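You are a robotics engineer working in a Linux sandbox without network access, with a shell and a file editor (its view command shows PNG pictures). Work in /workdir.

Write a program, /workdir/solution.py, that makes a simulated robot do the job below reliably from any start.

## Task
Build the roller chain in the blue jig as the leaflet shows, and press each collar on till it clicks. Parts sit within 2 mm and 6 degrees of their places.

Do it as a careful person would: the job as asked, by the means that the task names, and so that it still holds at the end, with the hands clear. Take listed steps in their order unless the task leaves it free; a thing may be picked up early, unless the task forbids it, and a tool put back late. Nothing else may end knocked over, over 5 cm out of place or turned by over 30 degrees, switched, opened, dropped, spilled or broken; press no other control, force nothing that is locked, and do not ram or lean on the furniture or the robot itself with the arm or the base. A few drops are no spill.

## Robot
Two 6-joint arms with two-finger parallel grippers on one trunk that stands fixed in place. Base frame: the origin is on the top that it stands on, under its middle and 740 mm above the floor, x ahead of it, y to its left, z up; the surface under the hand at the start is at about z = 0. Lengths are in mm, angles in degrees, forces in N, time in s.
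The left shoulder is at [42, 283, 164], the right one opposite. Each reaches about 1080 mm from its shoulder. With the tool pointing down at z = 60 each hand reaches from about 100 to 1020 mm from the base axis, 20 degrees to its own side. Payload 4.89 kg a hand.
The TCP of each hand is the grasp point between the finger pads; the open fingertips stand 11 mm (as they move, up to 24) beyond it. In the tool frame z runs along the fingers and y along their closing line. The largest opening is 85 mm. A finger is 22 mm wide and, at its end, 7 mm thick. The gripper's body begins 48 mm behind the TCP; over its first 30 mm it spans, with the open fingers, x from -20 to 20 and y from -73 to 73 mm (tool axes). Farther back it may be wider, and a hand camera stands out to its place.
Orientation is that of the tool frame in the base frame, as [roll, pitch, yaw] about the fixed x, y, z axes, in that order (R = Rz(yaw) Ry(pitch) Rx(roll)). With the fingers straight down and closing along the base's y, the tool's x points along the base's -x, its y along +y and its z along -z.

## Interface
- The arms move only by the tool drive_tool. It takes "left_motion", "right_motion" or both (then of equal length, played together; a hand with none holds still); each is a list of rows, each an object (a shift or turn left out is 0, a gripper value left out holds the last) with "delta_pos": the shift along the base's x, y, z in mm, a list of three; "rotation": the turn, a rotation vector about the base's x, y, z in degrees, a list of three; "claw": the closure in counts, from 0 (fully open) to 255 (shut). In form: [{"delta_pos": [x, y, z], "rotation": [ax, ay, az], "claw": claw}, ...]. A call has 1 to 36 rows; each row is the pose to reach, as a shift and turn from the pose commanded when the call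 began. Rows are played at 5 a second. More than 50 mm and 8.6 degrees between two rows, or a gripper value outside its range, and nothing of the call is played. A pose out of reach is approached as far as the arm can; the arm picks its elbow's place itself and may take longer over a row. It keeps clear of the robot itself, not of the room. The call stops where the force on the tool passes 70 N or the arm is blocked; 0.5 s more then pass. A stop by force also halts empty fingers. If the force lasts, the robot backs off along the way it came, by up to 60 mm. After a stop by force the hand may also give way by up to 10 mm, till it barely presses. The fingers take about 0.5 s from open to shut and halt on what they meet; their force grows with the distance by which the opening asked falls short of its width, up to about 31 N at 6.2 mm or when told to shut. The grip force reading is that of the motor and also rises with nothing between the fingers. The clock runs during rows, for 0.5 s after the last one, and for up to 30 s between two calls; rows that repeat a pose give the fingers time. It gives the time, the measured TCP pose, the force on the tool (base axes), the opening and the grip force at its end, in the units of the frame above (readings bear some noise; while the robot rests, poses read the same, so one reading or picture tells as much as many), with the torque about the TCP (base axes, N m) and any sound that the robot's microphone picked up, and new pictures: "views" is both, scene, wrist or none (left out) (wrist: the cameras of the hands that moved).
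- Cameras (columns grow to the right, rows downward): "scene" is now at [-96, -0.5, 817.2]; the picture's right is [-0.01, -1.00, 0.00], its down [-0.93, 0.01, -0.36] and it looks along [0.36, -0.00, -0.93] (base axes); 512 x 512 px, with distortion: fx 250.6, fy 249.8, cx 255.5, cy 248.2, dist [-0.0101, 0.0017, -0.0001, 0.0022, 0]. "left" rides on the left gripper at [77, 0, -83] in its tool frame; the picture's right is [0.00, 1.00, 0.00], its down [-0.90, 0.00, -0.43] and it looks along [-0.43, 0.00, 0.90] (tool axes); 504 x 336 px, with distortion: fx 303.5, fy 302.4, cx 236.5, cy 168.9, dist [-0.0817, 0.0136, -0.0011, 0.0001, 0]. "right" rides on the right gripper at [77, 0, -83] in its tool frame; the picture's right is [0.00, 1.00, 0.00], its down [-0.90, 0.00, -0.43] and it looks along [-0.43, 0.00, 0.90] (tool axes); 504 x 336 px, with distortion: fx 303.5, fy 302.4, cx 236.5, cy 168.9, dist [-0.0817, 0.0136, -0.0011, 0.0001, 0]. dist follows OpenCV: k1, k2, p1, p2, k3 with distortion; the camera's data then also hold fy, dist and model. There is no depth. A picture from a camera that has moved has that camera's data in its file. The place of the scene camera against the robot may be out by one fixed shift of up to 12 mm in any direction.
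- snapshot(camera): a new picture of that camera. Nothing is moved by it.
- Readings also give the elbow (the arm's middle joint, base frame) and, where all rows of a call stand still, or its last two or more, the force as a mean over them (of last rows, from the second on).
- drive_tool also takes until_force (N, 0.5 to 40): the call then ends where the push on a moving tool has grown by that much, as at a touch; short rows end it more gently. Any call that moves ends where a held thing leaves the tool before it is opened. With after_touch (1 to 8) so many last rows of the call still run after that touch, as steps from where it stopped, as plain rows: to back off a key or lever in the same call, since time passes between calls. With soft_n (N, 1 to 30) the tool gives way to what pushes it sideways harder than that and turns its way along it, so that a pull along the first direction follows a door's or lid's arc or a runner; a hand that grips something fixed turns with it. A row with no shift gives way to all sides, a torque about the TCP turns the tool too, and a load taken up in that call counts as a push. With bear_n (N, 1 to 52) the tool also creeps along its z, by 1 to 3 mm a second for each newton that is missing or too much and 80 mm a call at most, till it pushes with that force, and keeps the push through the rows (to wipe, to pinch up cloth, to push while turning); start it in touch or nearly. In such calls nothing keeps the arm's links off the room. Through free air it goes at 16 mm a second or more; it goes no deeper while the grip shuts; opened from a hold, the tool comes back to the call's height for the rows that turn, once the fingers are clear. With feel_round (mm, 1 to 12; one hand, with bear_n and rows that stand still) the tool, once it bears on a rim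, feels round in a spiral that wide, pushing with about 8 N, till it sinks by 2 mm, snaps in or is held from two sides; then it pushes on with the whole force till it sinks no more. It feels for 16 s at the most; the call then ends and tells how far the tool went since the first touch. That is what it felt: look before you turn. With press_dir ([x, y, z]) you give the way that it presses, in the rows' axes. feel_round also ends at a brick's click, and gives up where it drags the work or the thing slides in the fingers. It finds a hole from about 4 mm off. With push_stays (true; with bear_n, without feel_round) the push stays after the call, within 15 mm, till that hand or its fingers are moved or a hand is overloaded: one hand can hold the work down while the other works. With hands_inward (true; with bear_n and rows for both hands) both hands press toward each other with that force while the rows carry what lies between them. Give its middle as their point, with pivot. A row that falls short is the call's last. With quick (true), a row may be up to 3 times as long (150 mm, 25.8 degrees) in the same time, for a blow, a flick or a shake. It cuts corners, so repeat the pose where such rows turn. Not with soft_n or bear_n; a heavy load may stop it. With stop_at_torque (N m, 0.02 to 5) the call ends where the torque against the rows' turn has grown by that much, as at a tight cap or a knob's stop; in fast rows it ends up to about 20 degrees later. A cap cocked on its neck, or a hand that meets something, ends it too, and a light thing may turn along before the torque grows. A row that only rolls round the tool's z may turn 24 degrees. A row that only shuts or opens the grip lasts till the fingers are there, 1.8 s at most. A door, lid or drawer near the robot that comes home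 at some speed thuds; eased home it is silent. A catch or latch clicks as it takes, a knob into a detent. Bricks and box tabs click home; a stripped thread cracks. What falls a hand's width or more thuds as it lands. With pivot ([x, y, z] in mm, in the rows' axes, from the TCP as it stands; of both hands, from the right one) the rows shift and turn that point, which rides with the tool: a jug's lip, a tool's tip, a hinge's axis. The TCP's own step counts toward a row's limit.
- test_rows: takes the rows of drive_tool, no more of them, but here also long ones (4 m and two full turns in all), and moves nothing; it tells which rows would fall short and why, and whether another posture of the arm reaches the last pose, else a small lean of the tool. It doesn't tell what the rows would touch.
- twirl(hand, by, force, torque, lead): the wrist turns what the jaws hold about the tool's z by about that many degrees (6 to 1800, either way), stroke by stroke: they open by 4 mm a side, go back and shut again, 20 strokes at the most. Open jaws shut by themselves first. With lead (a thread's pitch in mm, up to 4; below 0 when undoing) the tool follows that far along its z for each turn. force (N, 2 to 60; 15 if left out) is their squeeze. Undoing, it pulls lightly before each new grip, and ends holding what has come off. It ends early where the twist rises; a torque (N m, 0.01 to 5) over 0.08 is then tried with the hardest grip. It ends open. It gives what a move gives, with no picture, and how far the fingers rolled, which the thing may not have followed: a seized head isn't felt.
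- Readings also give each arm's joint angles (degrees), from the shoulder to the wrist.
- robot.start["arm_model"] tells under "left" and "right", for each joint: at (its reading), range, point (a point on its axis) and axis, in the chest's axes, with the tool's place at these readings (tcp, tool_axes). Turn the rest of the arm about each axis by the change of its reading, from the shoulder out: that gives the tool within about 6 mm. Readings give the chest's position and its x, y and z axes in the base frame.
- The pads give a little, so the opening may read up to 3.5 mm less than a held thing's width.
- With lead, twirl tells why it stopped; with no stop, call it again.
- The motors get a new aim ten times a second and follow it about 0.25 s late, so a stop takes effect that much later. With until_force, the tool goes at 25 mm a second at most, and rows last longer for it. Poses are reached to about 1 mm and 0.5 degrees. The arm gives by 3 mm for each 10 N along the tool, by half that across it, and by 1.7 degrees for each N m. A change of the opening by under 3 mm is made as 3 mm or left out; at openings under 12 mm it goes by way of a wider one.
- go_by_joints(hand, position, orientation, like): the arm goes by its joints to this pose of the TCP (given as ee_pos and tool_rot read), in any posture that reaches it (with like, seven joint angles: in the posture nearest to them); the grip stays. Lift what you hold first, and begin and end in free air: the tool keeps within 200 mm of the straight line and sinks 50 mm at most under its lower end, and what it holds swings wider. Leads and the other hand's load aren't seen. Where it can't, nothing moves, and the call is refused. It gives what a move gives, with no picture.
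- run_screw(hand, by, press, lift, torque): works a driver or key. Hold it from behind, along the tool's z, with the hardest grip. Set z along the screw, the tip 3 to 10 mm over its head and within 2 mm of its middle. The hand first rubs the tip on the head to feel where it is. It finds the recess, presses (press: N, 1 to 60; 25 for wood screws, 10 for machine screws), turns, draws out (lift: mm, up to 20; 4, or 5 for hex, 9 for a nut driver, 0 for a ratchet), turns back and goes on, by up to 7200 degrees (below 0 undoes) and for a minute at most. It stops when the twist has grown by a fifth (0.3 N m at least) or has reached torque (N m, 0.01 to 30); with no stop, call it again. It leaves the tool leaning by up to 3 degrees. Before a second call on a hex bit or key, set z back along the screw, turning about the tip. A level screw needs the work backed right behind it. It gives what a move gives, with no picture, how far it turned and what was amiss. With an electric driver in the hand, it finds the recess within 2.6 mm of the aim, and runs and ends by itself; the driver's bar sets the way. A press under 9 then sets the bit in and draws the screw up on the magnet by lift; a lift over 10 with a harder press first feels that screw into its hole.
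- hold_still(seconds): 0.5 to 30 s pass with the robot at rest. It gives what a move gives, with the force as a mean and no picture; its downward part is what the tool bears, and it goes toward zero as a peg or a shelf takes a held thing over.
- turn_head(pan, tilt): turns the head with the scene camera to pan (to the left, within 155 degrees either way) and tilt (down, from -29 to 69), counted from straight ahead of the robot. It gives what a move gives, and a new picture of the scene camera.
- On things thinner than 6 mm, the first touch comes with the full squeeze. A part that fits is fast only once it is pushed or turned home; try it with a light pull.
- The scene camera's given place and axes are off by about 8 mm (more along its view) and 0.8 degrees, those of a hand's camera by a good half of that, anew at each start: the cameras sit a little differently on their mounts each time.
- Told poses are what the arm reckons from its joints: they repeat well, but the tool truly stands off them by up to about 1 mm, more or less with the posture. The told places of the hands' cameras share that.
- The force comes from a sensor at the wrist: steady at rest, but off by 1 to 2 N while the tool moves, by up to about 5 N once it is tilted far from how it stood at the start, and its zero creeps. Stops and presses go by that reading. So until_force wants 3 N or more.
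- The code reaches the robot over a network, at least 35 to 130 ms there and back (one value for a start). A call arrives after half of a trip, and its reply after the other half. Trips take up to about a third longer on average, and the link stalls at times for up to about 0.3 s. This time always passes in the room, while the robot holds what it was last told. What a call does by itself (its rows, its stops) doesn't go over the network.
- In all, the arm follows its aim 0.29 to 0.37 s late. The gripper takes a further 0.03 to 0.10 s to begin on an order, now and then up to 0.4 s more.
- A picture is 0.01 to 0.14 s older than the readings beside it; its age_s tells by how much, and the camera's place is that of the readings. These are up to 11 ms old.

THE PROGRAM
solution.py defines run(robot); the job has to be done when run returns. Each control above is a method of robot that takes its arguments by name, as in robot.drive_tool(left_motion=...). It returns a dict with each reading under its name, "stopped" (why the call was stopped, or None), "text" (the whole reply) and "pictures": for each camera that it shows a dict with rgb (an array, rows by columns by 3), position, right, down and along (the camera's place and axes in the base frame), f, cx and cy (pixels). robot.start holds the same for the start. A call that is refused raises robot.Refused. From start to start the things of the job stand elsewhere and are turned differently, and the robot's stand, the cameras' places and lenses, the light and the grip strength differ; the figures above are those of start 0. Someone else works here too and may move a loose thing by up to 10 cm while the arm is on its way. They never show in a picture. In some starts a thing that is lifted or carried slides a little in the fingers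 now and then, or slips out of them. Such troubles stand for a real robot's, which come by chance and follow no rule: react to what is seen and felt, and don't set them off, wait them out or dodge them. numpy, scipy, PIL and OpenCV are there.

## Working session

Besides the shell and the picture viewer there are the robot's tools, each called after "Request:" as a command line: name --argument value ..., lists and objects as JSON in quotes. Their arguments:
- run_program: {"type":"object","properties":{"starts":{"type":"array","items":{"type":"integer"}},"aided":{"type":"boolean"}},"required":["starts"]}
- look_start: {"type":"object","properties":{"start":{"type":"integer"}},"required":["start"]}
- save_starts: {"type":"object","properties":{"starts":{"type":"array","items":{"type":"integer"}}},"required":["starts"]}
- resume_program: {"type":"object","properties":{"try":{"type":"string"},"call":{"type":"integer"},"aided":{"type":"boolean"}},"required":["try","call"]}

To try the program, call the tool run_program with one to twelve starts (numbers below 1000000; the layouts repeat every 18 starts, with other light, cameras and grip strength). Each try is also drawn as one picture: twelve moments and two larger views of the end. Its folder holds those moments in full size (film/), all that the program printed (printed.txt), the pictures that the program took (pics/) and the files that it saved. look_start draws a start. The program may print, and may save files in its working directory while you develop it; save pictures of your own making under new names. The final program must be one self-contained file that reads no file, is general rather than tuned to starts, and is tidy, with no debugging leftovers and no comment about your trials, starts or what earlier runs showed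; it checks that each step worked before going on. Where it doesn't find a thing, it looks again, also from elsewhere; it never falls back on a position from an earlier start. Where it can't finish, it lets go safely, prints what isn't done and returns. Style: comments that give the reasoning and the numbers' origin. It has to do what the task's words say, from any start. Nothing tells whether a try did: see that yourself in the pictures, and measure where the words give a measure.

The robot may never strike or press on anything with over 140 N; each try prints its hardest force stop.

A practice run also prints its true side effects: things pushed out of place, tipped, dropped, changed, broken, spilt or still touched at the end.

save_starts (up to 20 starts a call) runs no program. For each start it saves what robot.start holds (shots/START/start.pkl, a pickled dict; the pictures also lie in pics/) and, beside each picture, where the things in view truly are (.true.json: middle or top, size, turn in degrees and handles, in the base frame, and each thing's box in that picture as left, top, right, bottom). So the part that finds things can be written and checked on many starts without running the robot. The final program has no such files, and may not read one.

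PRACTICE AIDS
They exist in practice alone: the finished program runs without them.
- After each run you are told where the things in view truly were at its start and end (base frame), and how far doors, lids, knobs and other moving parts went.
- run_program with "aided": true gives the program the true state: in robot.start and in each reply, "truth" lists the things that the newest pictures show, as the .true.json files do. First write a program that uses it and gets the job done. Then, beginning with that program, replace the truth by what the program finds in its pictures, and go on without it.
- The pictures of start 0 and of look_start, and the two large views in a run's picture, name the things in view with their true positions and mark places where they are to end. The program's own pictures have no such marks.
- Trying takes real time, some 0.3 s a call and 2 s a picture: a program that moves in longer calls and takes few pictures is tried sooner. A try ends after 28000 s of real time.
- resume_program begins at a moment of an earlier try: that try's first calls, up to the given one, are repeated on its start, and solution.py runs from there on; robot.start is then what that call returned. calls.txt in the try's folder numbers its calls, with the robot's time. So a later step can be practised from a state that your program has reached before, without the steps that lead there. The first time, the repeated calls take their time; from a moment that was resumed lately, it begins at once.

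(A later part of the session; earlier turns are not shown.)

```bash
cd /workdir && cat src/e_arm.py src/f_bench.py src/g_motion.py
```

```text
# ---------------------------------------------------------------------------------------------
# The arms. A pose is [x, y, z, yaw, pitch] of the TCP. At yaw 0 the fingers close along y, with
# the camera on the robot's side; a positive pitch turns the camera up about the closing line.
# ---------------------------------------------------------------------------------------------

SIDE = {"right": 1, "left": -1}
OTHER = {"right": "left", "left": "right"}

# From robot.start["arm_model"].
BASE_X, BASE_Y, SHOULDER_Z = 60.0, 420.0, 164.0
UPPER_ARM, FOREARM, OFFSET, NECK, HAND = 425.0, 392.2, 134.0, 100.0, 242.0


def make_pose(place, yaw, pitch=0.0):
    return np.array([*place, yaw, pitch], float)


def at_height(pose, z):
    return make_pose((pose[0], pose[1], z), *pose[3:])


def tool_axes(pose):
    ahead, pitch = heading(pose[3]), math.radians(pose[4])
    return np.array([math.sin(pitch) * UP - math.cos(pitch) * ahead, heading(pose[3] + 90),
                     -math.cos(pitch) * UP - math.sin(pitch) * ahead]).T


def pose_of(place, axes):
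    return make_pose(place, bearing(axes[:, 1]) - 90, math.degrees(math.atan2(axes[2, 0], -axes[2, 2])))


def arm_base(hand):
    return np.array([BASE_X, -BASE_Y * SIDE[hand], 0.0])


def arm_heading(hand, wrist):
    """Where the arm's plane points: it passes the wrist by OFFSET on the outer side."""
    reach = wrist - arm_base(hand)
    return bearing(reach) - SIDE[hand] * math.degrees(math.asin(OFFSET / max(OFFSET, gap(reach, (0, 0)))))


def unwound(hand, pose):
    """The pose with its yaw counted so that turning to it never takes the wrist through its stop."""
    ahead = arm_heading(hand, pose[:3] - HAND * tool_axes(pose)[:, 2])
    return make_pose(pose[:3], ahead + wrap(pose[3] - ahead), pose[4])


def parked(hand, swing):
    """High over the bench. Swung inward, the arm turns its wide shoulder away from the parts."""
    side = SIDE[hand]
    return make_pose(arm_base(hand) + turn(UP, side * swing) @ (380, side * OFFSET, 640), side * swing)


def row_of_balls(a, b, radius, count):
    return np.c_[np.linspace(a, b, count), np.full(count, radius)]


# Balls as x, y, z and radius, sized from the pictures and from the poses that test_rows refuses.
HEAD_MOUNT = np.concatenate([row_of_balls((0, 0, 10), (0, 0, 65), 34, 3),
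                             row_of_balls((-20, 0, 105), (-240, 0, 620), 35, 14), [(-96, 0, 830, 65)]])
# The gripper: linkage, body, fingers, the camera on its bracket, and a housing opposite to it.
GRIPPER = np.array([(0, 45, -68, 22), (0, -45, -68, 22), (0, 0, -100, 38), (0, 25, -28, 20), (0, -25, -28, 20),
                    (0, 0, 5, 18), (40, 0, -108, 24), (68, 0, -97, 20),
                    *((-44, y, z, 21) for y in (8, -8) for z in (-95, -122))], float)


def arm_balls(hand, pose):
    """Balls that fill the arm, as (base to upper arm, elbow to wrist, hand); None if out of reach."""
    axes, base = tool_axes(pose), arm_base(hand)
    wrist = pose[:3] - HAND * axes[:, 2]
    direction = arm_heading(hand, wrist)
    ahead, left = heading(direction), heading(direction + 90)
    inward, shoulder = SIDE[hand] * left, base + SHOULDER_Z * UP
    neck = np.cross(axes[:, 2], left)
    # Keep off the wrist's singular posture and 7 degrees off its last joint's stops.
    if np.linalg.norm(neck) < 0.6 or abs(math.degrees(math.atan2(neck @ axes[:, 1], -neck @ axes[:, 0]))) > 168:
        return None
    knuckle = wrist - NECK * neck / np.linalg.norm(neck) - OFFSET * inward
    out, up = (knuckle - shoulder) @ ahead, knuckle[2] - SHOULDER_Z
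    span = math.hypot(out, up)
    # The elbow folds to a span of 118 mm and stretches to 817 mm.
    if gap(wrist, base) < OFFSET + 30 or not 128 < span < 806:
        return None
    rise = math.atan2(up, out) + math.acos((UPPER_ARM ** 2 + span ** 2 - FOREARM ** 2) / (2 * UPPER_ARM * span))
    if rise > math.radians(170):
        return None
    elbow = shoulder + UPPER_ARM * (math.cos(rise) * ahead + math.sin(rise) * UP)
    beside = OFFSET * inward
    upper = [[(*(base + 10 * UP), 76)], row_of_balls(base + 70 * UP, shoulder, 83, 3),
             row_of_balls(shoulder + beside / 2, shoulder + beside, 63, 2),
             row_of_balls(shoulder + beside, elbow + beside, 54, 9)]
    lower = [row_of_balls(elbow + beside, elbow, 61, 3), row_of_balls(elbow, knuckle, 44, 10),
             row_of_balls(knuckle, knuckle + beside, 45, 4)]
    grip = [row_of_balls(knuckle + beside, wrist, 45, 3), row_of_balls(wrist, pose[:3] - 140 * axes[:, 2], 39, 3),
            np.c_[pose[:3] + GRIPPER[:, :3] @ axes.T, GRIPPER[:, 3]]]
    return tuple(np.concatenate(balls) for balls in (upper, lower, grip))


def ball_gap(a, b):
    return float((np.linalg.norm(a[:, None, :3] - b[:, :3], axis=2) - a[:, 3:] - b[:, 3]).min())


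@cache
def finger_points(opening):
    """Points on the faces of both fingers, at most 6 mm apart, in the tool frame."""
    points = []
    for half, y0, y1, z0, z1 in finger_boxes(opening)[:3]:
        lines = [np.linspace(a, b, int((b - a) / 6) + 2) for a, b in ((-half, half), (y0, y1), (z0, z1))]
        box = np.stack(np.meshgrid(*lines, indexing="ij"), -1)
        face = np.ones(box.shape[:3], bool)
        face[1:-1, 1:-1, 1:-1] = False
        points += [box[face], box[face] * (1, -1, 1)]
    return np.concatenate(points)


# ---------------------------------------------------------------------------------------------
# The bench: what stands on it, and how much room that leaves
# ---------------------------------------------------------------------------------------------

class Leaflet:
    """An A3 sheet that stands like a tent, given by the middle of its front edge and its yaw."""
    HALF, LENGTH, DEPTH, LEAN = 210.0, 297.0, 200.0, 63.0
    SLOPE = turn((0, 1, 0), -LEAN)[:, 0]

    def __init__(self, values):
        self.first = self.values = np.array(values, float)

    @classmethod
    def outline(cls, values, inset=0.0):
        """Its front edge and the lower part of its sides, which have the mat behind them."""
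        a, b = (cls.SLOPE * inset + (0, side * (cls.HALF - inset), 0) for side in (1, -1))
        edges = [segment(a, b, 20), segment(a, a + 170 * cls.SLOPE, 10), segment(b, b + 170 * cls.SLOPE, 10)]
        return placed(np.concatenate(edges), np.array([values[0], values[1], 0.0]), turn(UP, values[2]))

    @classmethod
    def find_all(cls, scene, nearest):
        """Tries all places beyond x = nearest for a frame that is white within and not without."""
        white = cv2.GaussianBlur(scene.colour("grey"), (0, 0), 1.5)
        places = grid_points(np.arange(nearest, 640, 10.0), np.arange(-560, 760, 12.0), 0.0).reshape(-1, 3)
        yaws = np.arange(-24, 25, 4.0)
        scores = np.array([sum(sign * scene.sample(white, scene.pixels(
            places[:, None] + cls.outline((0, 0, yaw), 14 * sign)[:, 0])).mean(1) for sign in (1, -1)) for yaw in yaws])
        leaflets = []
        while scores.max() > 0.4:
            yaw, k = np.unravel_index(scores.argmax(), scores.shape)
            leaflets.append(cls(fit([scene], cls.outline, (*places[k, :2], yaws[yaw]), (10, 10, 3), (4, 3, 2), [100 * white])))
            scores[:, abs(places[:, 1] - places[k, 1]) < 1.8 * cls.HALF] = 0
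        return leaflets

    def refine(self, pictures):
        """The scene camera may be 20 mm out; the calibrated hand cameras know better."""
        images = [picture.patches("mat") for picture in pictures]
        self.values = fit(pictures, self.outline, self.first, (10, 10, 2), (22, 14, 8, 4, 3), images)

    def distance(self, points):
        local = (points - (*self.values[:2], 0)) @ turn(UP, self.values[2])
        deep, across, z = local[..., 0], local[..., 1], local[..., 2]
        front = z * self.SLOPE[0] - deep * self.SLOPE[2]
        outside = np.maximum(np.maximum(front, z - self.LENGTH * self.SLOPE[2]), deep - self.DEPTH)
        return np.hypot(np.maximum(outside, 0), np.maximum(abs(across) - self.HALF, 0))


def disc(radius):
    return cv2.getStructuringElement(cv2.MORPH_ELLIPSE, (2 * radius + 1, 2 * radius + 1))


class Bench:
    CELL = 2.0
    SURE = 0.75  # parts score 0.8 or more, their look-alikes 0.7 at the most

    def __init__(self, scene, jig):
        self.jig, self.loose, self.built, self.overviews = jig, [], [], []
        self.leaflets = Leaflet.find_all(scene, jig[0][0] + 90)
        # The mat ends at a wall on the right and at the back.
        wide = grid_points(np.arange(0, 1000, 8.0), np.arange(-1100, 400, 8.0), 0.0)
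        mat = (scene.sample(scene.colour("mat"), scene.pixels(wide)) > 0.5) & scene.shows(wide)
        mat = wide[ndimage.binary_opening(mat, np.ones((5, 5)))]
        self.right_wall, self.back_wall = mat[:, 1].min(), mat[:, 0].max()
        self.points = grid_points(np.arange(-60, 660, self.CELL), np.arange(self.right_wall, jig[0][1] + 520, self.CELL), 0.0)
        self.bare, self.red = np.zeros((2, *self.points.shape[:2]), bool)

    def on_grid(self, plan, image):
        scale, corner = self.CELL / plan.step, (self.points[0, 0] - plan.points[0, 0]) / plan.step
        return cv2.warpAffine(image, np.array([[scale, 0, corner[1]], [0, scale, corner[0]]]), self.bare.shape[::-1],
                              flags=cv2.INTER_LINEAR | cv2.WARP_INVERSE_MAP) > 0.5

    def note(self, picture, close_to=None):
        """Takes in what a hand camera shows, and gives the cells that it saw and those that were bare.

        A cell is bare if mat shows behind its foot or behind the point 12 mm over it. From afar a
        cell may be hidden by anything, so only a close look can take the bareness away again.
        """
        plan = Plan(picture)
        mat, red = plan.colour("mat"), plan.colour("red")
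        seen = self.on_grid(plan, np.minimum(plan.shown, plan.lifted(plan.shown, BOARD_TOP)))
        if close_to is None:
            self.overviews = self.overviews[-11:] + [picture]
            for leaflet in self.leaflets:
                leaflet.refine(self.overviews)
        else:
            self.bare &= ~(seen & (np.linalg.norm(self.points[..., :2] - close_to[:2], axis=2) < 50))
        bare = self.on_grid(plan, np.maximum(mat, plan.lifted(mat, BOARD_TOP)))
        self.bare |= bare
        self.red |= self.on_grid(plan, np.minimum(red, plan.lifted(red, FENCE_TOP - 6)))
        self.note_parts(plan, close_to)
        return seen, bare

    def note_parts(self, plan, close_to):
        picture = plan.picture
        found = []
        for part in sorted(find_parts(plan), key=lambda part: -part.score):
            sight = np.linspace(picture.eye, part.middle, 60)
            printed = any(leaflet.distance(sight).min() < 4 for leaflet in self.leaflets)
            twice = any(in_line(picture, part, other) for other in found + self.built)
            post = part.kind == "pin" and gap(abs(part.into(*self.jig).middle), (POST_X, 0)) < 14
            if part.score >= self.SURE and not (printed or twice or post):
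                found.append(part)
        for old in self.loose:
            spots = old.middle + (old.body - old.middle) * 0.7
            gone = picture.shows(spots).all() and picture.at(picture.colour("mat"), spots).mean() > 0.85
            gone |= close_to is not None and gap(old.middle, close_to) < 25
            if not gone and not any(in_line(picture, new, old) for new in found):
                found.append(old)
        self.loose = found

    def count(self, kind):
        return sum(part.kind == kind for part in self.loose + self.built)

    def in_the_way(self, part):
        """Whether the fingers, which reach 31 mm to either side of the chain, could meet the part."""
        x, y, _ = abs(part.into(*self.jig).body).T
        return bool(((x < JIG_HALF[0]) & (y < 33)).any())

    def room(self, hand, pose, others):
        """How many mm the arm keeps from walls, leaflets, the head's mount, itself and other balls."""
        balls = arm_balls(hand, pose)
        if balls is None:
            return -math.inf
        upper, lower, grip = balls
        moving = np.concatenate([upper[4:], lower, grip])
        x, y, radius = moving[:, 0], moving[:, 1], moving[:, 3]
        # The robot keeps 15 mm from itself, and 40 mm from the same arm's shoulder; the walls are known to 10 mm.
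        itself = min(ball_gap(moving, others) - 15, ball_gap(grip, upper) - 40, ball_gap(grip[6:], lower[:12]) - 15)
        walls = min((y - radius).min() - self.right_wall, self.back_wall - (x + radius).max()) - 10
        low_things = (moving[:, 2] - radius)[:-len(GRIPPER)].min() - FENCE_TOP
        return min(itself, walls, low_things, *((leaflet.distance(moving[:, :3]) - radius).min() for leaflet in self.leaflets))


class Relief:
    """The heights of the low things round a place, in cells of 1 mm, for the fingers to keep off."""
    HALF = 180
    UNKNOWN_TOP = 30.0  # over the rest, the board and the samples, and under the fingers' linkage

    def __init__(self, bench, centre, target=None):
        self.corner = centre[:2] - self.HALF
        # Things narrower than 40 mm are parts, which are drawn below from what is known of them.
        covered = (~bench.bare).astype(np.uint8)
        wide = covered & cv2.dilate(cv2.morphologyEx(covered, cv2.MORPH_OPEN, disc(10)), disc(4))
        fence = covered & cv2.dilate(bench.red.astype(np.uint8), disc(1))
        standing = target.floor if target and target.floor > 6 else self.UNKNOWN_TOP
        shift = (self.corner - bench.points[0, 0, :2]) / bench.CELL
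        self.height = cv2.warpAffine(
            np.maximum(wide * standing, fence * FENCE_TOP), np.array([[0.5, 0, shift[1]], [0, 0.5, shift[0]]]),
            (2 * self.HALF, 2 * self.HALF), flags=cv2.INTER_NEAREST | cv2.WARP_INVERSE_MAP, borderMode=cv2.BORDER_REPLICATE)
        origin, axes = bench.jig
        self.height[self.footprint(origin + (JIG_RIM[:, 0] * (1.025, 1.15, 1)) @ axes.T)] = 0
        solids = [origin + solid[:, 0] @ axes.T for solid in JIG_SOLIDS]
        for points in solids + [part.body for part in bench.loose + bench.built if part is not target]:
            self.height = np.maximum(self.height, self.footprint(points) * round(points[:, 2].max(), 1))
        self.levels = np.unique(self.height)[1:]
        self.distance = np.array([cv2.distanceTransform((self.height < level).astype(np.uint8), cv2.DIST_L2, 5)
                                  for level in self.levels] + [np.full(self.height.shape, 999, np.float32)])

    def footprint(self, points):
        hull = cv2.convexHull(np.round(points[:, 1::-1] - self.corner[::-1]).astype(np.int32))
        return cv2.fillConvexPoly(np.zeros(self.height.shape, np.uint8), hull, 1) > 0

    def cells(self, points):
        return tuple(np.clip(np.round(points[:, :2] - self.corner).astype(int), 0, 2 * self.HALF - 1).T)

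    def hidden(self, part, eye):
        """The share of a part, and of a margin round it, that can't be seen from there."""
        points = part.top + (part.body - part.middle)[::6] * (1.4, 1.4, 0)
        rays = np.linspace(points, points + 0.3 * (eye - points), 16).reshape(-1, 3)
        return float((self.height[self.cells(rays)] > rays[:, 2]).reshape(16, -1).any(0).mean())

    def room(self, pose, opening):
        """How many mm the gripper keeps, sideways, from everything that reaches up to it."""
        fingers, body = finger_points(opening), GRIPPER[GRIPPER[:, 2] < -50]
        points = pose[:3] + np.concatenate([fingers, body[:, :3]]) @ tool_axes(pose).T
        radius = np.r_[np.zeros(len(fingers)), body[:, 3]]
        lowest = points[:, 2] - radius
        if lowest[len(fingers):].min() < 12:
            return -math.inf
        return float((self.distance[(np.searchsorted(self.levels, lowest), *self.cells(points))] - radius).min())


# ---------------------------------------------------------------------------------------------
# Moving
# ---------------------------------------------------------------------------------------------

class Trouble(Exception):
    """A step went wrong in a way that looking again and trying again may mend."""


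class Slipped(Trouble):
    pass


class GiveUp(Exception):
    pass


COMFORT = 25.0  # room that is as good as any more
IDLE_SWING = 65.0
CLEAR_Z = 68.0  # pins in the jig reach up to 54.5 mm
HOVER_Z = 90.0  # of the TCP, so that the fingertips pass over them


def claw_for(opening):
    """From the openings that the gripper reads at these counts."""
    return round(float(np.interp(opening, (0, 8.5, 18.2, 25.3, 35, 52, 85), (255, 229, 200, 180, 150, 100, 0))))


def between(a, b, step):
    """Poses from just after a to b, within a row's limits of 50 mm and 8.6 degrees."""
    count = math.ceil(max(np.linalg.norm(b[:3] - a[:3]) / step, np.linalg.norm(b[3:] - a[3:]) / 7.8, 0.5))
    return list(np.linspace(a, b, count + 1)[1:])


class Arms:
    """One arm works at a time, while the other is parked."""

    def __init__(self, robot):
        self.robot, self.reply, self.bench, self.hand = robot, robot.start, None, "right"
        self.cameras = {hand: Camera() for hand in SIDE}
        self.aims = {hand: self.tool(hand) for hand in SIDE}
        self.holding, self.clicked = None, False
        self.idle = {hand: np.concatenate([*arm_balls(hand, parked(hand, IDLE_SWING)), HEAD_MOUNT]) for hand in SIDE}

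    def tool(self, hand=None):
        """The measured place and axes of a hand."""
        hand = hand or self.hand
        return (np.array(self.reply[f"{hand}_ee_pos"], float),
                Rotation.from_euler("xyz", self.reply[f"{hand}_tool_rot"], degrees=True).as_matrix())

    @property
    def pose(self):
        return unwound(self.hand, pose_of(*self.aims[self.hand]))

    @property
    def width(self):
        return self.reply[f"{self.hand}_width"]

    @property
    def picture(self):
        return Picture(self.reply["pictures"][self.hand], self.cameras[self.hand], self.tool(), self.width)

    def room(self, hand, pose):
        return self.bench.room(hand, pose, self.idle[OTHER[hand]])

    def play(self, poses, opening=None, look=False, touch=None):
        """Drives through poses; with touch, until the push has grown by that. Tells if it did."""
        hand = self.hand
        # The arm follows a third of a second late: repeat the last pose, for a sharp picture.
        poses = poses + [poses[-1]] * 2
        while poses:
            # Twenty rows turn by less than 180 degrees, so their rotation vectors don't wrap.
            count = 36 if touch else 20
            now, poses = poses[:count], poses[count:]
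            place, axes = self.aims[hand]
            rows = [{"delta_pos": (pose[:3] - place).tolist(),
                     "rotation": Rotation.from_matrix(tool_axes(pose) @ axes.T).as_rotvec(degrees=True).tolist(),
                     **({} if opening is None else {"claw": claw_for(opening)})} for pose in now]
            options = {"until_force": touch} if touch else {}
            try:
                self.reply = self.robot.drive_tool(**{f"{hand}_motion": rows}, **options,
                                                   views="wrist" if look and not poses else "none")
            except self.robot.Refused as refusal:
                self.aims[hand] = self.tool()
                raise Trouble(f"a move was refused ({refusal})") from refusal
            self.clicked |= any(word in line for line in self.reply["text"].splitlines() if line.startswith("heard")
                                for word in ("snap", "click"))
            stopped, short = self.reply["stopped"], "out of reach" in self.reply["text"]
            # Rows count from the commanded pose, which is known exactly unless the call was cut short.
            # The arm comes to rest within 0.5 mm of it, so a greater miss is an error in that reckoning.
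            astray = not poses and np.linalg.norm(self.tool()[0] - now[-1][:3]) > 1.0
            pushed = np.linalg.norm(self.reply[f"{hand}_wrist_force"]) > 3
            self.aims[hand] = self.tool() if stopped or short or (astray and not pushed) else (now[-1][:3], tool_axes(now[-1]))
            if self.holding and self.width < self.holding - 3:
                self.holding = None
                raise Slipped("the part slipped out of the fingers")
            if stopped and touch and "as much as was asked" in stopped:
                return True
            if stopped or short:
                raise Trouble(stopped or "a pose was out of reach")
        return False

    def go(self, *stops, step=45.0, **options):
        """Straight lines through the stops, with a pause at each so that no corner is cut."""
        poses, last = [], self.pose
        for stop in stops:
            poses += between(last, stop, step) + [stop]
            last = stop
        return self.play(poses[:-1], **options)

    def route(self, goal, lowest):
        """Stops on the shortest roomy way to goal that runs no lower than lowest."""
        hand, start, goal = self.hand, self.pose, unwound(self.hand, goal)
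        up, over = (at_height(pose, max(pose[2], lowest)) for pose in (start, goal))
        wish = min(COMFORT, self.room(hand, up), self.room(hand, over)) - 2

        @cache
        def penalty(a, b):
            room = min(self.room(hand, pose) for pose in between(stops[a], stops[b], 25))
            return 40 * max(0.0, wish - room) if room >= min(wish, 4) else math.inf

        stops = [up, over]
        if penalty(0, 1) > 0:
            places = product((-90, 0, 70, 140), range(-300, 301, 100), (min(up[2], over[2]), 300))
            detours = (unwound(hand, make_pose(self.bench.jig[0] + place, *end[3:])) for place in places for end in (up, over))
            stops += [pose for pose in detours if self.room(hand, pose) > wish]
        # A degree takes as long as 5 mm, a stop as 60 mm. Only the legs of the best way so far are checked.
        spots = np.array(stops) * (1, 1, 1, 5, 5)
        lengths = np.linalg.norm(spots[:, None] - spots, axis=2) + 60
        costs = lengths.copy()
        for _ in range(1500):
            before, chain = dijkstra(costs, indices=0, return_predecessors=True)[1], [1]
            if before[1] < 0:
                break
            while chain[0] != 0:
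                chain.insert(0, before[chain[0]])
            leg = next((leg for leg in pairwise(chain) if costs[leg] < lengths[leg] + penalty(*leg)), None)
            if leg is None:
                way = [start, *(stops[k] for k in chain), goal]
                return [b for a, b in pairwise(way) if not np.allclose(a, b, atol=0.5)] or [goal]
            costs[leg] += penalty(*leg)
        raise Trouble("there is no free way")

    def travel(self, goal, lowest=HOVER_Z, **options):
        self.go(*self.route(goal, lowest), step=35.0 if self.holding else 45.0, **options)

    def rise(self, z=HOVER_Z, **options):
        self.go(at_height(self.pose, max(self.pose[2], z)), **options)

    def swing(self, hand, to):
        """Turns a parked arm about its base."""
        self.hand = hand
        swings = np.linspace(SIDE[hand] * self.pose[3], to, 13)
        self.play([parked(hand, swing) for swing in swings[1:]])

    def wake(self):
        """Parks both hands, which start over the leaflets: straight up first."""
        for self.hand in SIDE:
            self.go(at_height(self.pose, max(self.pose[2], 420)), unwound(self.hand, parked(self.hand, 0)), opening=85)

    def use(self, hand):
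        """Both arms can't be swung inward at once, so they change over by way of straight ahead."""
        if hand != self.hand:
            self.travel(parked(self.hand, 0))
            self.swing(hand, 0)
            self.swing(OTHER[hand], IDLE_SWING)
            self.hand = hand

    def grip(self, width):
        """Shuts the fingers on something that should be so wide; the pads give by up to 3.5 mm."""
        self.play([self.pose] * 2, opening=0)
        if not -3.5 < self.width - width < 2.5:
            raise Trouble(f"the fingers closed to {self.width:.0f} mm, not {width:.0f}")
        self.holding = self.width

    def release(self, opening):
        self.holding = None
        self.play([self.pose] * 2, opening=opening)
```

```bash
cd /workdir && cat src/h_grasp.py src/i_job.py
```

```text
# ---------------------------------------------------------------------------------------------
# Ways to take a part and to put it down
# ---------------------------------------------------------------------------------------------

WIDTH = {"pin": 2 * SHANK_RADIUS, "plate": 18.5, "link": 18.5, "collar": 2 * COLLAR_RADIUS}
# Fingertips over the part's floor: a pin is held above its centre of weight, a plate as deep as can be.
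TIPS = {"pin": 24.0, "plate": 0.5, "link": 2.0, "collar": 1.8}
PITCH_RANGE = (-42.0, 55.0)  # beyond it the camera or the housing opposite comes too near the mat


@dataclass
class Grasp:
    pose: np.ndarray
    width: float
    opening: float
    cost: float
    exact: bool  # good enough to build with; else the part is first set aside on the mat
    hand: str = ""


def grasp_pose(point, yaw, pitch, shift, tips, width):
    """Fingers round a point, moved by shift along their width, their lowest corner at height tips."""
    axes = tool_axes(make_pose(point, yaw, pitch))
    place = point - shift * axes[:, 0]
    lowest = place[2] + tip_reach(width) * axes[2, 2] - 11 * abs(axes[2, 0])
    return make_pose(place + axes[:, 2] * (tips - lowest) / axes[2, 2], yaw, pitch)


def grasps_of(part):
    if part.lying:
        return righting_grasps(part)
    # Only on the mat or the rest is a part's height known well enough to build with at once.
    exact = part.lean < 1 and (abs(part.floor) < 1 or (part.kind == "plate" and abs(part.floor - REST_TOP) < 1))
    return round_grasps(part, exact) if part.kind in ROUND else long_grasps(part, exact)


def round_grasps(part, exact):
    width, lifts = WIDTH[part.kind], (0, 7) if part.kind == "pin" else (0,)
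    for yaw, shift, lift, spare in product(range(0, 360, 15), (0, 5, -5), lifts, (10, 6)):
        pose = grasp_pose(part.middle, yaw, 0, shift, part.floor + TIPS[part.kind] + lift, width)
        # A pin's fingers open wider than its head, so that they clear it in a pocket's rim too.
        yield Grasp(pose, width, max(width, 2 * HEAD_RADIUS) + spare, abs(shift) + lift + 10 - spare, exact)


def long_grasps(part, exact):
    """By the waist if there is room, else with the tool leaning away, by one eye or by both ends."""
    def grasp(along, yaw, pitch, width, opening, cost, exact):
        point = part.middle + along * part.axes[:, 0]
        tips = max(part.floor, point[2] - HEIGHT[part.kind] / 2 - 2) + TIPS[part.kind]
        return Grasp(grasp_pose(point, yaw, pitch, 0, tips, width), width, opening, cost, exact)

    ahead = bearing(part.axes[:, 0])
    for yaw, pitch in product((ahead, ahead + 180), (0, 5, -5, 15, -15, 25, -25)):
        yield grasp(0, yaw, pitch, WIDTH[part.kind], 31, 3 * abs(pitch), exact and abs(pitch) < 10)
        for side in (1, -1):
            yield grasp(side * PITCH / 2, yaw, pitch, 2 * EYE_RADIUS, 33, 30 + abs(pitch), False)
        if part.floor < 1 and part.lean < 1:
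            yield grasp(0, yaw + 90, pitch, LENGTH, 85, 20 + abs(pitch), False)


def righting_grasps(part):
    """Across a part on its side, with the tool leaning so that it can swing the part upright."""
    kind, ahead = part.kind, bearing(part.axes[:, 2])
    width = LENGTH if kind == "link" else WIDTH[kind]
    point = part.origin + 28 * part.axes[:, 2] if kind == "pin" else part.middle
    for yaw, pitch, aside, spare in product((ahead, ahead + 180), (-35, 50, -25, -10, 25, 0), (0, 4, -4), (11, 7)):
        # The pads' lowest corners reach under the point, which so lies equally far from both their edges.
        inset = (point[2] - part.floor) / (abs(math.sin(math.radians(pitch))) + math.cos(math.radians(pitch)))
        pose = grasp_pose(point, yaw, pitch, aside - np.sign(pitch) * max(0.0, 11 - inset), part.floor + 0.8, width)
        needed = upright_pitch(squared(part.into(pose[:3], tool_axes(pose))))
        # Let go within 40 degrees of upright, a collar or a link falls the right way; a pin doesn't.
        short = abs(needed - np.clip(needed, *PITCH_RANGE))
        if short < (12 if kind == "pin" else 40):
            yield Grasp(pose, width, min(85, width + spare), short + 2 * abs(aside) + 11 - spare, False)


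def squared(held):
    """A part in the tool frame, as the flat pads centre it and turn it square to themselves."""
    closing = np.array([0.0, 1.0, 0.0])
    if held.kind in ROUND:
        across = closing - held.axes[:, 2] * held.axes[1, 2]
    else:
        nearest = np.argmax(abs(held.axes[1]))
        across = held.axes[:, nearest] * np.sign(held.axes[1, nearest])
    held = held.moved(-closing * held.middle[1], np.degrees(np.cross(across / np.linalg.norm(across), closing)))
    # All but a pin are the same either way up.
    flip = held.kind != "pin" and abs(wrap(upright_pitch(held) - np.mean(PITCH_RANGE))) > 90
    return held.moved(np.zeros(3), 180 * flip * closing)


def upright_pitch(held):
    """The tool's pitch at which the held part stands upright."""
    return math.degrees(math.atan2(held.axes[0, 2], -held.axes[2, 2]))


def hanging(held, pitch):
    """The held part about the TCP, with the tool at yaw 0 and that pitch."""
    return held.out_of(np.zeros(3), tool_axes(make_pose((0, 0, 0), 0, pitch)))


def seating_poses(held, seat):
    """The poses that put the held part on its seat, either way round."""
    pitch = upright_pitch(held)
    level = hanging(held, pitch)
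    first = bearing(seat.axes[:, 0]) - (0 if held.kind in ROUND else bearing(level.axes[:, 0]))
    return [make_pose(seat.origin - turn(UP, yaw) @ level.origin, yaw, pitch)
            for yaw in first + np.arange(0, 360, 30 if held.kind in ROUND else 180)]


# ---------------------------------------------------------------------------------------------
# The job
# ---------------------------------------------------------------------------------------------

# The leaflet's steps, as each part's seat in the jig's frame.
SEATS = [Part(kind, np.array([x, 0.0, z]), np.eye(3)) for kind, places, z in (
    ("pin", POCKETS, POCKET_FLOOR), ("plate", (-50, 50), JIG_TOP), ("link", (-100, 0, 100), 18.2),
    ("plate", (-50, 50), 38.3), ("collar", POCKETS, 42.4)) for x in places]
NEEDED = {kind: sum(seat.kind == kind for seat in SEATS) for kind in HEIGHT}
PIN_TOP = POCKET_FLOOR + HEIGHT["pin"]
TRIES = 14


def cramp(room):
    """What it costs to have only so much room."""
    return max(0.0, COMFORT - room) ** 2 / 5 if room > 2 else math.inf


class Job:
    def __init__(self, robot):
        self.robot, self.arms = robot, Arms(robot)
        self.bench = self.cells = self.mat = self.unsearched = None
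        self.held = self.grasp = None  # the part in the tool frame, and how it was taken
        self.jigs, self.used_views, self.failed_grasps = {}, [], []
        self.seated = self.pressed = 0

    # ----- Getting to know the bench -----

    def prepare(self):
        arms = self.arms
        arms.wake()
        scene, jig = self.find_jig()
        self.bench = arms.bench = Bench(scene, jig)
        # The left arm goes first: it has no wall beside it, and the wall's place isn't yet sure.
        arms.swing("right", IDLE_SWING)
        arms.hand = "left"
        pictures = self.calibrate(jig)
        align(scene, self.jigs["left"])
        self.bench = arms.bench = Bench(scene, self.jigs["left"])
        self.cells = self.bench.points[::8, ::8]
        x, y = self.cells[..., 0], self.cells[..., 1]
        # Parts may lie anywhere on the mat before the leaflets, even just inside the fence.
        self.mat = (x > 10) & (x < 580) & (y < self.bench.jig[0][1] + 430)
        for leaflet in self.bench.leaflets:
            self.mat &= leaflet.distance(self.cells) > 0
        self.unsearched = 1.0 * self.mat
        for picture in pictures:
            self.note(picture)
        arms.use("right")
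        for picture in self.calibrate(self.jigs["left"]):
            self.note(picture)

    def find_jig(self):
        pan, tilt = self.robot.start["head pan, tilt"]
        for looks in ((), (pan - 20, tilt - 8), (pan + 20, tilt - 8), (0, 50)):
            reply = self.robot.turn_head(pan=looks[0], tilt=looks[1]) if looks else self.robot.snapshot(camera="scene")
            scene = Picture(reply["pictures"]["scene"], Camera())
            jig = find_jig(scene, (50, -600), (600, 400))
            if jig:
                return scene, jig
        raise GiveUp("the jig wasn't found")

    def calibrate(self, jig):
        """Looks at the jig from three sides, and from places far apart along it, which fixes its yaw."""
        arms, hand = self.arms, self.arms.hand
        side, pictures = SIDE[hand], []
        views = ((20, 0, 200, 0), (0, -130 * side, 110, 0), (0, 130 * side, 110, 0), (0, 40 * side, 110, 90 * side),
                 (0, 0, 110, -90 * side))
        for lift in (0, 30):
            for x, y, z, yaw in views:
                nearby = (make_pose(jig[0] + (x + dx, y + dy * side, z + lift), yaw + turned)
                          for dx, dy, turned in sorted(product((0, 25, 50), range(0, 201, 25), (0, 20, -20)),
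                                                       key=lambda shift: np.abs(shift).sum()))
                view = next((pose for pose in nearby if arms.room(hand, pose) > 20), None)
                if view is not None:
                    arms.travel(view, lowest=110, look=True)
                    pictures.append(arms.picture)
            if len(pictures) >= 3:
                self.jigs[hand], agreement = calibrate(pictures, jig)
                if agreement > 0.7:
                    return pictures
        raise GiveUp(f"the {hand} hand's camera couldn't be calibrated on the jig")

    def view_quality(self, pose):
        """How well each cell shows from a pose: best a little ahead of the point under the camera."""
        best = pose[:3] - 10 * heading(pose[3])
        return np.exp(-((self.cells[..., :2] - best[:2]) ** 2).sum(2) / (0.85 * pose[2]) ** 2)

    def note(self, picture, close_to=None):
        seen, bare = self.bench.note(picture, close_to)
        empty = cv2.erode(bare.astype(np.uint8), disc(6))[::8, ::8] > 0
        quality = self.view_quality(pose_of(*picture.tool))
        self.unsearched *= np.where(empty, 0, 1 - quality * np.where(seen[::8, ::8], 0.9, 0.3))

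    def suspect(self, place):
        """A part has gone from here, and may be anywhere, but most likely near."""
        near = np.exp(-((self.cells[..., :2] - place[:2]) ** 2).sum(2) / 130 ** 2)
        self.unsearched = np.maximum(self.unsearched, self.mat * (0.15 + 3 * near))

    def search(self):
        """Looks where most is still unseen, until all parts are known or nothing is left to see."""
        arms, bench = self.arms, self.bench
        while any(bench.count(kind) < needed for kind, needed in NEEDED.items()):
            views = []
            for x, y, yaw in product((120, 190, 260, 330, 400, 460), self.cells[0, ::4, 1], range(0, 360, 45)):
                pose = make_pose((x, y, 220), yaw)
                ahead = (self.cells - pose[:3]) @ heading(yaw)
                gain = (self.unsearched * self.view_quality(pose) * (ahead > -85)).sum()
                gain *= 0.3 ** sum(gap(pose, old) < 40 and abs(wrap(yaw - old[3])) < 30 for old in self.used_views)
                for hand in SIDE:
                    way = gap(pose, arms.pose) + 2 * abs(unwound(hand, pose)[3] - arms.pose[3]) if hand == arms.hand else 3000
                    if gain > 2:
                        views.append((gain / (1500 + way), hand, pose))
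            views.sort(key=lambda view: -view[0])
            hand, pose = next(((hand, pose) for _, hand, pose in views if arms.room(hand, pose) > 20), (None, None))
            if hand is None:
                return
            self.used_views.append(pose)
            arms.use(hand)
            arms.travel(pose, opening=85, look=True)
            self.note(arms.picture)

    # ----- Taking a part -----

    def seating(self, hand, held, seat, yaw):
        """The cost and the pose of the best way to seat the held part, coming from that yaw."""
        return min(((cramp(self.arms.room(hand, pose)) + abs(unwound(hand, pose)[3] - yaw) / 60, pose)
                    for pose in seating_poses(held, seat.out_of(*self.jigs[hand]))), key=lambda way: way[0])

    def best_grasp(self, part, seat, hands=tuple(SIDE), least=1.0):
        """Weighs the room for arm and fingers, a change of hands and a detour over the mat."""
        arms, relief = self.arms, Relief(self.bench, part.middle, part)
        options = []
        for grasp in grasps_of(part):
            room = relief.room(grasp.pose, grasp.opening)
            if room < least:
                continue
            grasp.cost += 2 * max(0.0, 8 - max(room, 0)) ** 1.5
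            grasp.cost += 30 * sum(gap(pose, grasp.pose) < 15 and abs(wrap(pose[3] - grasp.pose[3], 180)) < 25
                                   for pose in self.failed_grasps)
            for hand in hands:
                turning = abs(unwound(hand, grasp.pose)[3] - arms.pose[3]) / 30 if hand == arms.hand else 25
                options.append(replace(grasp, hand=hand, cost=grasp.cost + turning))
        best = None
        for grasp in sorted(options, key=lambda grasp: grasp.cost):
            if best and grasp.cost > best.cost:
                break
            grasp.cost += cramp(min(arms.room(grasp.hand, at_height(grasp.pose, z)) for z in (grasp.pose[2], 70, 120)))
            if grasp.cost < (best.cost if best else math.inf) and seat:
                held = part.into(grasp.pose[:3], tool_axes(grasp.pose))
                extra = self.seating(grasp.hand, held, seat, unwound(grasp.hand, grasp.pose)[3])[0] if grasp.exact else math.inf
                grasp.exact, grasp.cost = extra < 80, grasp.cost + min(extra, 80)
            if grasp.cost < (best.cost if best else math.inf):
                best = grasp
        return best

    def look_at(self, part, grasp, z):
        """A close look, from as nearly over the grasp as room and a clear sight allow.

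        Gives the picture and the part as it is found in it.
        """
        arms, bench = self.arms, self.bench
        arms.use(grasp.hand)
        relief, best = Relief(bench, part.middle, part), (math.inf, None)
        shifts = product((0, 20, -20), (0, 20, -20), (0, -40) if z > HOVER_Z + 40 else (0,), range(-180, 180, 30))
        for *shift, turned in sorted(shifts, key=lambda shift: np.abs(shift).sum()):
            cost = (np.abs(shift).sum() + abs(turned)) / 10
            if cost < best[0]:
                pose = make_pose(np.r_[part.middle[:2], z] + shift, grasp.pose[3] + turned)
                cost += cramp(arms.room(grasp.hand, pose)) + 60 * relief.hidden(part, pose[:3] + tool_axes(pose) @ CAMERA_PLACE)
                best = (cost, pose) if cost < best[0] else best
        if best[1] is None:
            raise Trouble(f"there is no room to look at the {part.kind}")
        arms.travel(best[1], opening=grasp.opening, look=True)
        picture = arms.picture
        self.note(picture, close_to=part.middle)
        again = [other for other in bench.loose if other.kind == part.kind and gap(other.middle, part.middle) < 25]
        if not again:
            self.suspect(part.middle)
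            raise Trouble(f"the {part.kind} isn't where it was")
        return picture, min(again, key=lambda other: gap(other.middle, part.middle))

    def take(self, part, seat):
        """Measures the part from close by and picks it up, for that seat if there is one."""
        arms, bench = self.arms, self.bench

        def plan(hands, least):
            grasp = self.best_grasp(part, seat, hands, least)
            if grasp is None:
                part.score = 0
                raise Trouble(f"there is no room to take the {part.kind}")
            return grasp

        # What hasn't been seen from close by counts as an obstacle, so at first the fingers' room is no bar.
        far, part = self.look_at(part, plan(SIDE, -math.inf), 190)
        near, part = self.look_at(part, plan(SIDE, -math.inf), HOVER_Z)
        bench.loose.remove(part)
        part = measure([far, near], part)
        if part.score < 0.55:
            self.suspect(part.middle)
            raise Trouble(f"the {part.kind} couldn't be measured")
        bench.loose.append(part)
        grasp = plan([arms.hand], 1.0)
        pose = unwound(arms.hand, grasp.pose)
        arms.travel(at_height(pose, pose[2] + HEIGHT[part.kind] + 15), opening=grasp.opening)
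        self.failed_grasps.append(pose)
        if arms.go(pose, step=5, touch=5):
            # Fingers that met a floor but are well down the part's sides can still lift it.
            short = arms.tool()[0][2] - pose[2]
            tips = pose[2] + short + (finger_points(grasp.width) @ tool_axes(pose)[2]).min()
            if short > 3 and (short > 8 or tips > part.body[:, 2].max() - 2):
                raise Trouble(f"the fingers met something on the way to the {part.kind}")
            grasp.exact &= short <= 3
        try:
            arms.grip(grasp.width)
        except Trouble:
            arms.release(grasp.opening)
            raise
        self.failed_grasps.pop()
        bench.loose.remove(part)
        self.held, self.grasp = squared(part.into(*arms.tool())), grasp

    # ----- Putting it down -----

    @property
    def carrying_height(self):
        return max(HOVER_Z, CLEAR_Z + np.linalg.norm(self.held.body[:, ::2], axis=1).max()
                   if abs(self.grasp.pose[4]) > 10 else CLEAR_Z + self.held.body[:, 2].max())

    def free_place(self, pitch):
        """The nearest pose that stands the held part on free mat, where the left arm reaches it well."""
        arms, bench, level = self.arms, self.bench, hanging(self.held, pitch)
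        fingers = finger_points(arms.width) @ tool_axes(make_pose((0, 0, 0), 0, pitch))[2]
        height = -min(level.floor, fingers.min())
        space = cv2.distanceTransform(bench.bare.astype(np.uint8), cv2.DIST_L2, 5)[::8, ::8] * bench.CELL
        for other in bench.loose:
            space = np.minimum(space, np.linalg.norm(self.cells[..., None, :2] - other.body[::4, :2], axis=3).min(2))
        space -= 0 if level.kind in ROUND else PITCH / 2
        costs = np.linalg.norm(self.cells - arms.pose[:3] * (1, 1, 0), axis=2) + 12 * np.maximum(0, 55 - space)
        for spot in self.cells[space > 25][np.argsort(costs[space > 25])]:
            if min(arms.room("left", make_pose(spot + 30 * UP, yaw)) for yaw in (0, -90)) < COMFORT:
                continue
            poses = [unwound(arms.hand, make_pose(spot + height * UP - turn(UP, yaw) @ (level.middle * (1, 1, 0)), yaw, pitch))
                     for yaw in arms.pose[3] + np.arange(0, 360, 20)]
            poses = [pose for pose in poses if min(arms.room(arms.hand, at_height(pose, z)) for z in (height, 120)) > 18]
            relief = Relief(bench, spot) if poses else None
            poses = [pose for pose in poses if relief.room(pose, self.grasp.opening) > 6]
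            if poses:
                return min(poses, key=lambda pose: abs(pose[3] - arms.pose[3]))
        return None

    def set_aside(self):
        """Stands the held part upright on the mat; where the arm can't lean so far, it is only moved."""
        arms, pitch = self.arms, float(np.clip(upright_pitch(self.held), *PITCH_RANGE))
        pose = next((pose for pose in map(self.free_place, (pitch, 0.8 * pitch, 0.0)) if pose is not None), None)
        if pose is None:
            raise Trouble("there is no free place on the mat")
        arms.travel(at_height(pose, pose[2] + 14), self.carrying_height)
        arms.go(at_height(pose, pose[2] - 8), step=2.5, touch=4)
        part = self.held.out_of(*arms.tool())
        self.bench.loose.append(resting(part.kind, part.middle * (1, 1, 0), bearing(part.axes[:, 0])))
        arms.release(self.grasp.opening)
        arms.rise()

    def has_slid(self):
        """Whether the newest picture shows the held part elsewhere in the fingers than it was taken."""
        picture = self.arms.picture
        expected = self.held.out_of(*picture.tool)
        found = fit_part([picture], expected, (2, 0.4, 0.3, 0, 4, 0.5), (5, 3, 2, 1.5), picture.tool[1])
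        moved = np.linalg.norm(picture.pixels(found.body) - picture.pixels(expected.body), axis=1)
        return found.score < 0.55 or moved.mean() > 4

    def insert(self, seat):
        """Lowers the held part on to its seat by feel, and lets go. Tells whether it got there."""
        arms, kind = self.arms, self.held.kind
        pose = unwound(arms.hand, self.seating(arms.hand, self.held, seat, arms.pose[3])[1])
        arms.travel(at_height(pose, self.carrying_height), self.carrying_height, look=True)
        if self.has_slid():
            return False
        way_in = JIG_TOP - POCKET_FLOOR if kind == "pin" else PIN_TOP - seat.origin[2]
        # The part's place is least sure along the fingers' width, so a miss is sought there first.
        for shift in ((0, 0), (1, 0), (-1, 0), (0, 0.8), (0, -0.8), (2, 0), (-2, 0)):
            aim = pose + np.r_[tool_axes(pose)[:, :2] @ shift * (0.8 if kind == "pin" else 1.3), 0, 0]
            over = at_height(aim, pose[2] + way_in + 5)
            arms.go(over)
            arms.go(at_height(aim, pose[2] - 2), step=3, touch=6)
            if arms.tool()[0][2] - pose[2] < (2.6 if kind == "pin" else 4):
                arms.release(self.grasp.opening)
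                arms.rise(look=True)
                return True
            arms.rise(over[2])
        return False

    def sits(self, seat):
        """Whether the newest picture shows a part on that seat."""
        target = seat.out_of(*self.jigs[self.arms.hand])
        found = fit_part([self.arms.picture], target, (1.5, 1.5, 0, 0, 0, 0 if seat.kind in ROUND else 2), (4, 3, 2, 1.5))
        return found.score > 0.5 and gap(found.origin, target.origin) < 1.8

    def press(self, seat):
        """A gripped collar slides in the pads before it clicks, so the fingertips push on its top."""
        arms = self.arms
        top = seat.out_of(*self.jigs[arms.hand]).top
        pose = make_pose(top + tip_reach(0) * UP, arms.pose[3])
        for force in (30, 36, 40):
            if arms.clicked:
                break
            arms.go(at_height(pose, pose[2] + 10), opening=2 * SHANK_RADIUS + 3)
            # The arm gives 0.3 mm for each N, so the aim lies that much deeper.
            arms.go(at_height(pose, pose[2] - 0.3 * force - 4), step=1.5, touch=force)
            arms.rise()
        self.pressed += arms.clicked

    # ----- The steps -----

    def choose(self, seat):
        """The next part to take: first any that is in the way, then the handiest of the kind needed."""
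        bench = self.bench
        self.search()
        if not any(part.kind == seat.kind for part in bench.loose):
            self.unsearched = 1.0 * self.mat
            self.search()
        blocking = [part for part in bench.loose if bench.in_the_way(part)]
        parts = ([part for part in blocking if part.kind != seat.kind] or blocking
                 or [part for part in bench.loose if part.kind == seat.kind])
        if not parts:
            raise GiveUp(f"no {seat.kind} was found")

        def cost(part):
            grasp = self.best_grasp(part, seat if part.kind == seat.kind else None, least=-math.inf)
            return grasp.cost + gap(part.middle, self.arms.pose) / 40 + 200 * (1 - part.score) if grasp else math.inf
        return min(parts, key=cost)

    def fill(self, seat):
        """One try at a seat, which may only get as far as setting a part aside. Tells if it is filled."""
        arms = self.arms
        if not arms.holding:
            part = self.choose(seat)
            wanted = part.kind == seat.kind
            self.take(part, seat if wanted else None)
            arms.clicked = False
            if wanted and self.grasp.exact and self.insert(seat):
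                if self.sits(seat):
                    return True
                self.suspect(arms.pose)
                raise Trouble(f"the {seat.kind} doesn't sit right")
        self.set_aside()
        return False

    def keep_trying(self, step, seat, failure):
        for _ in range(TRIES):
            try:
                if step(seat):
                    return
            except Trouble as trouble:
                print(f"Trying again, as {trouble}.")
                if isinstance(trouble, Slipped):
                    self.suspect(self.arms.pose)
                with suppress(Trouble):
                    self.arms.rise()
        raise GiveUp(failure)

    def build(self):
        for seat in SEATS:
            self.keep_trying(self.fill, seat, f"a {seat.kind} couldn't be put in")
            self.bench.built.append(seat.out_of(*self.bench.jig))
            self.seated += 1
            if seat.kind == "collar":
                self.press(seat)

    def finish(self):
        """Puts down what is still held, if need be right where the hand is, and parks."""
        arms = self.arms
        with suppress(Trouble):
            if arms.holding:
                self.set_aside()
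        with suppress(Trouble):
            if arms.holding:
                arms.go(at_height(arms.pose, 10), step=4, touch=4)
        with suppress(Trouble):
            if arms.holding:
                arms.release(self.grasp.opening)
            arms.rise()
            if self.bench:
                arms.travel(parked(arms.hand, 0))


def run(robot):
    job = Job(robot)
    try:
        job.prepare()
        job.build()
    except (GiveUp, Trouble) as reason:
        print(f"Not done: {reason}.")
    job.finish()
    print(f"{job.seated} of {len(SEATS)} parts are in, and {job.pressed} of {NEEDED['collar']} collars clicked.")
```

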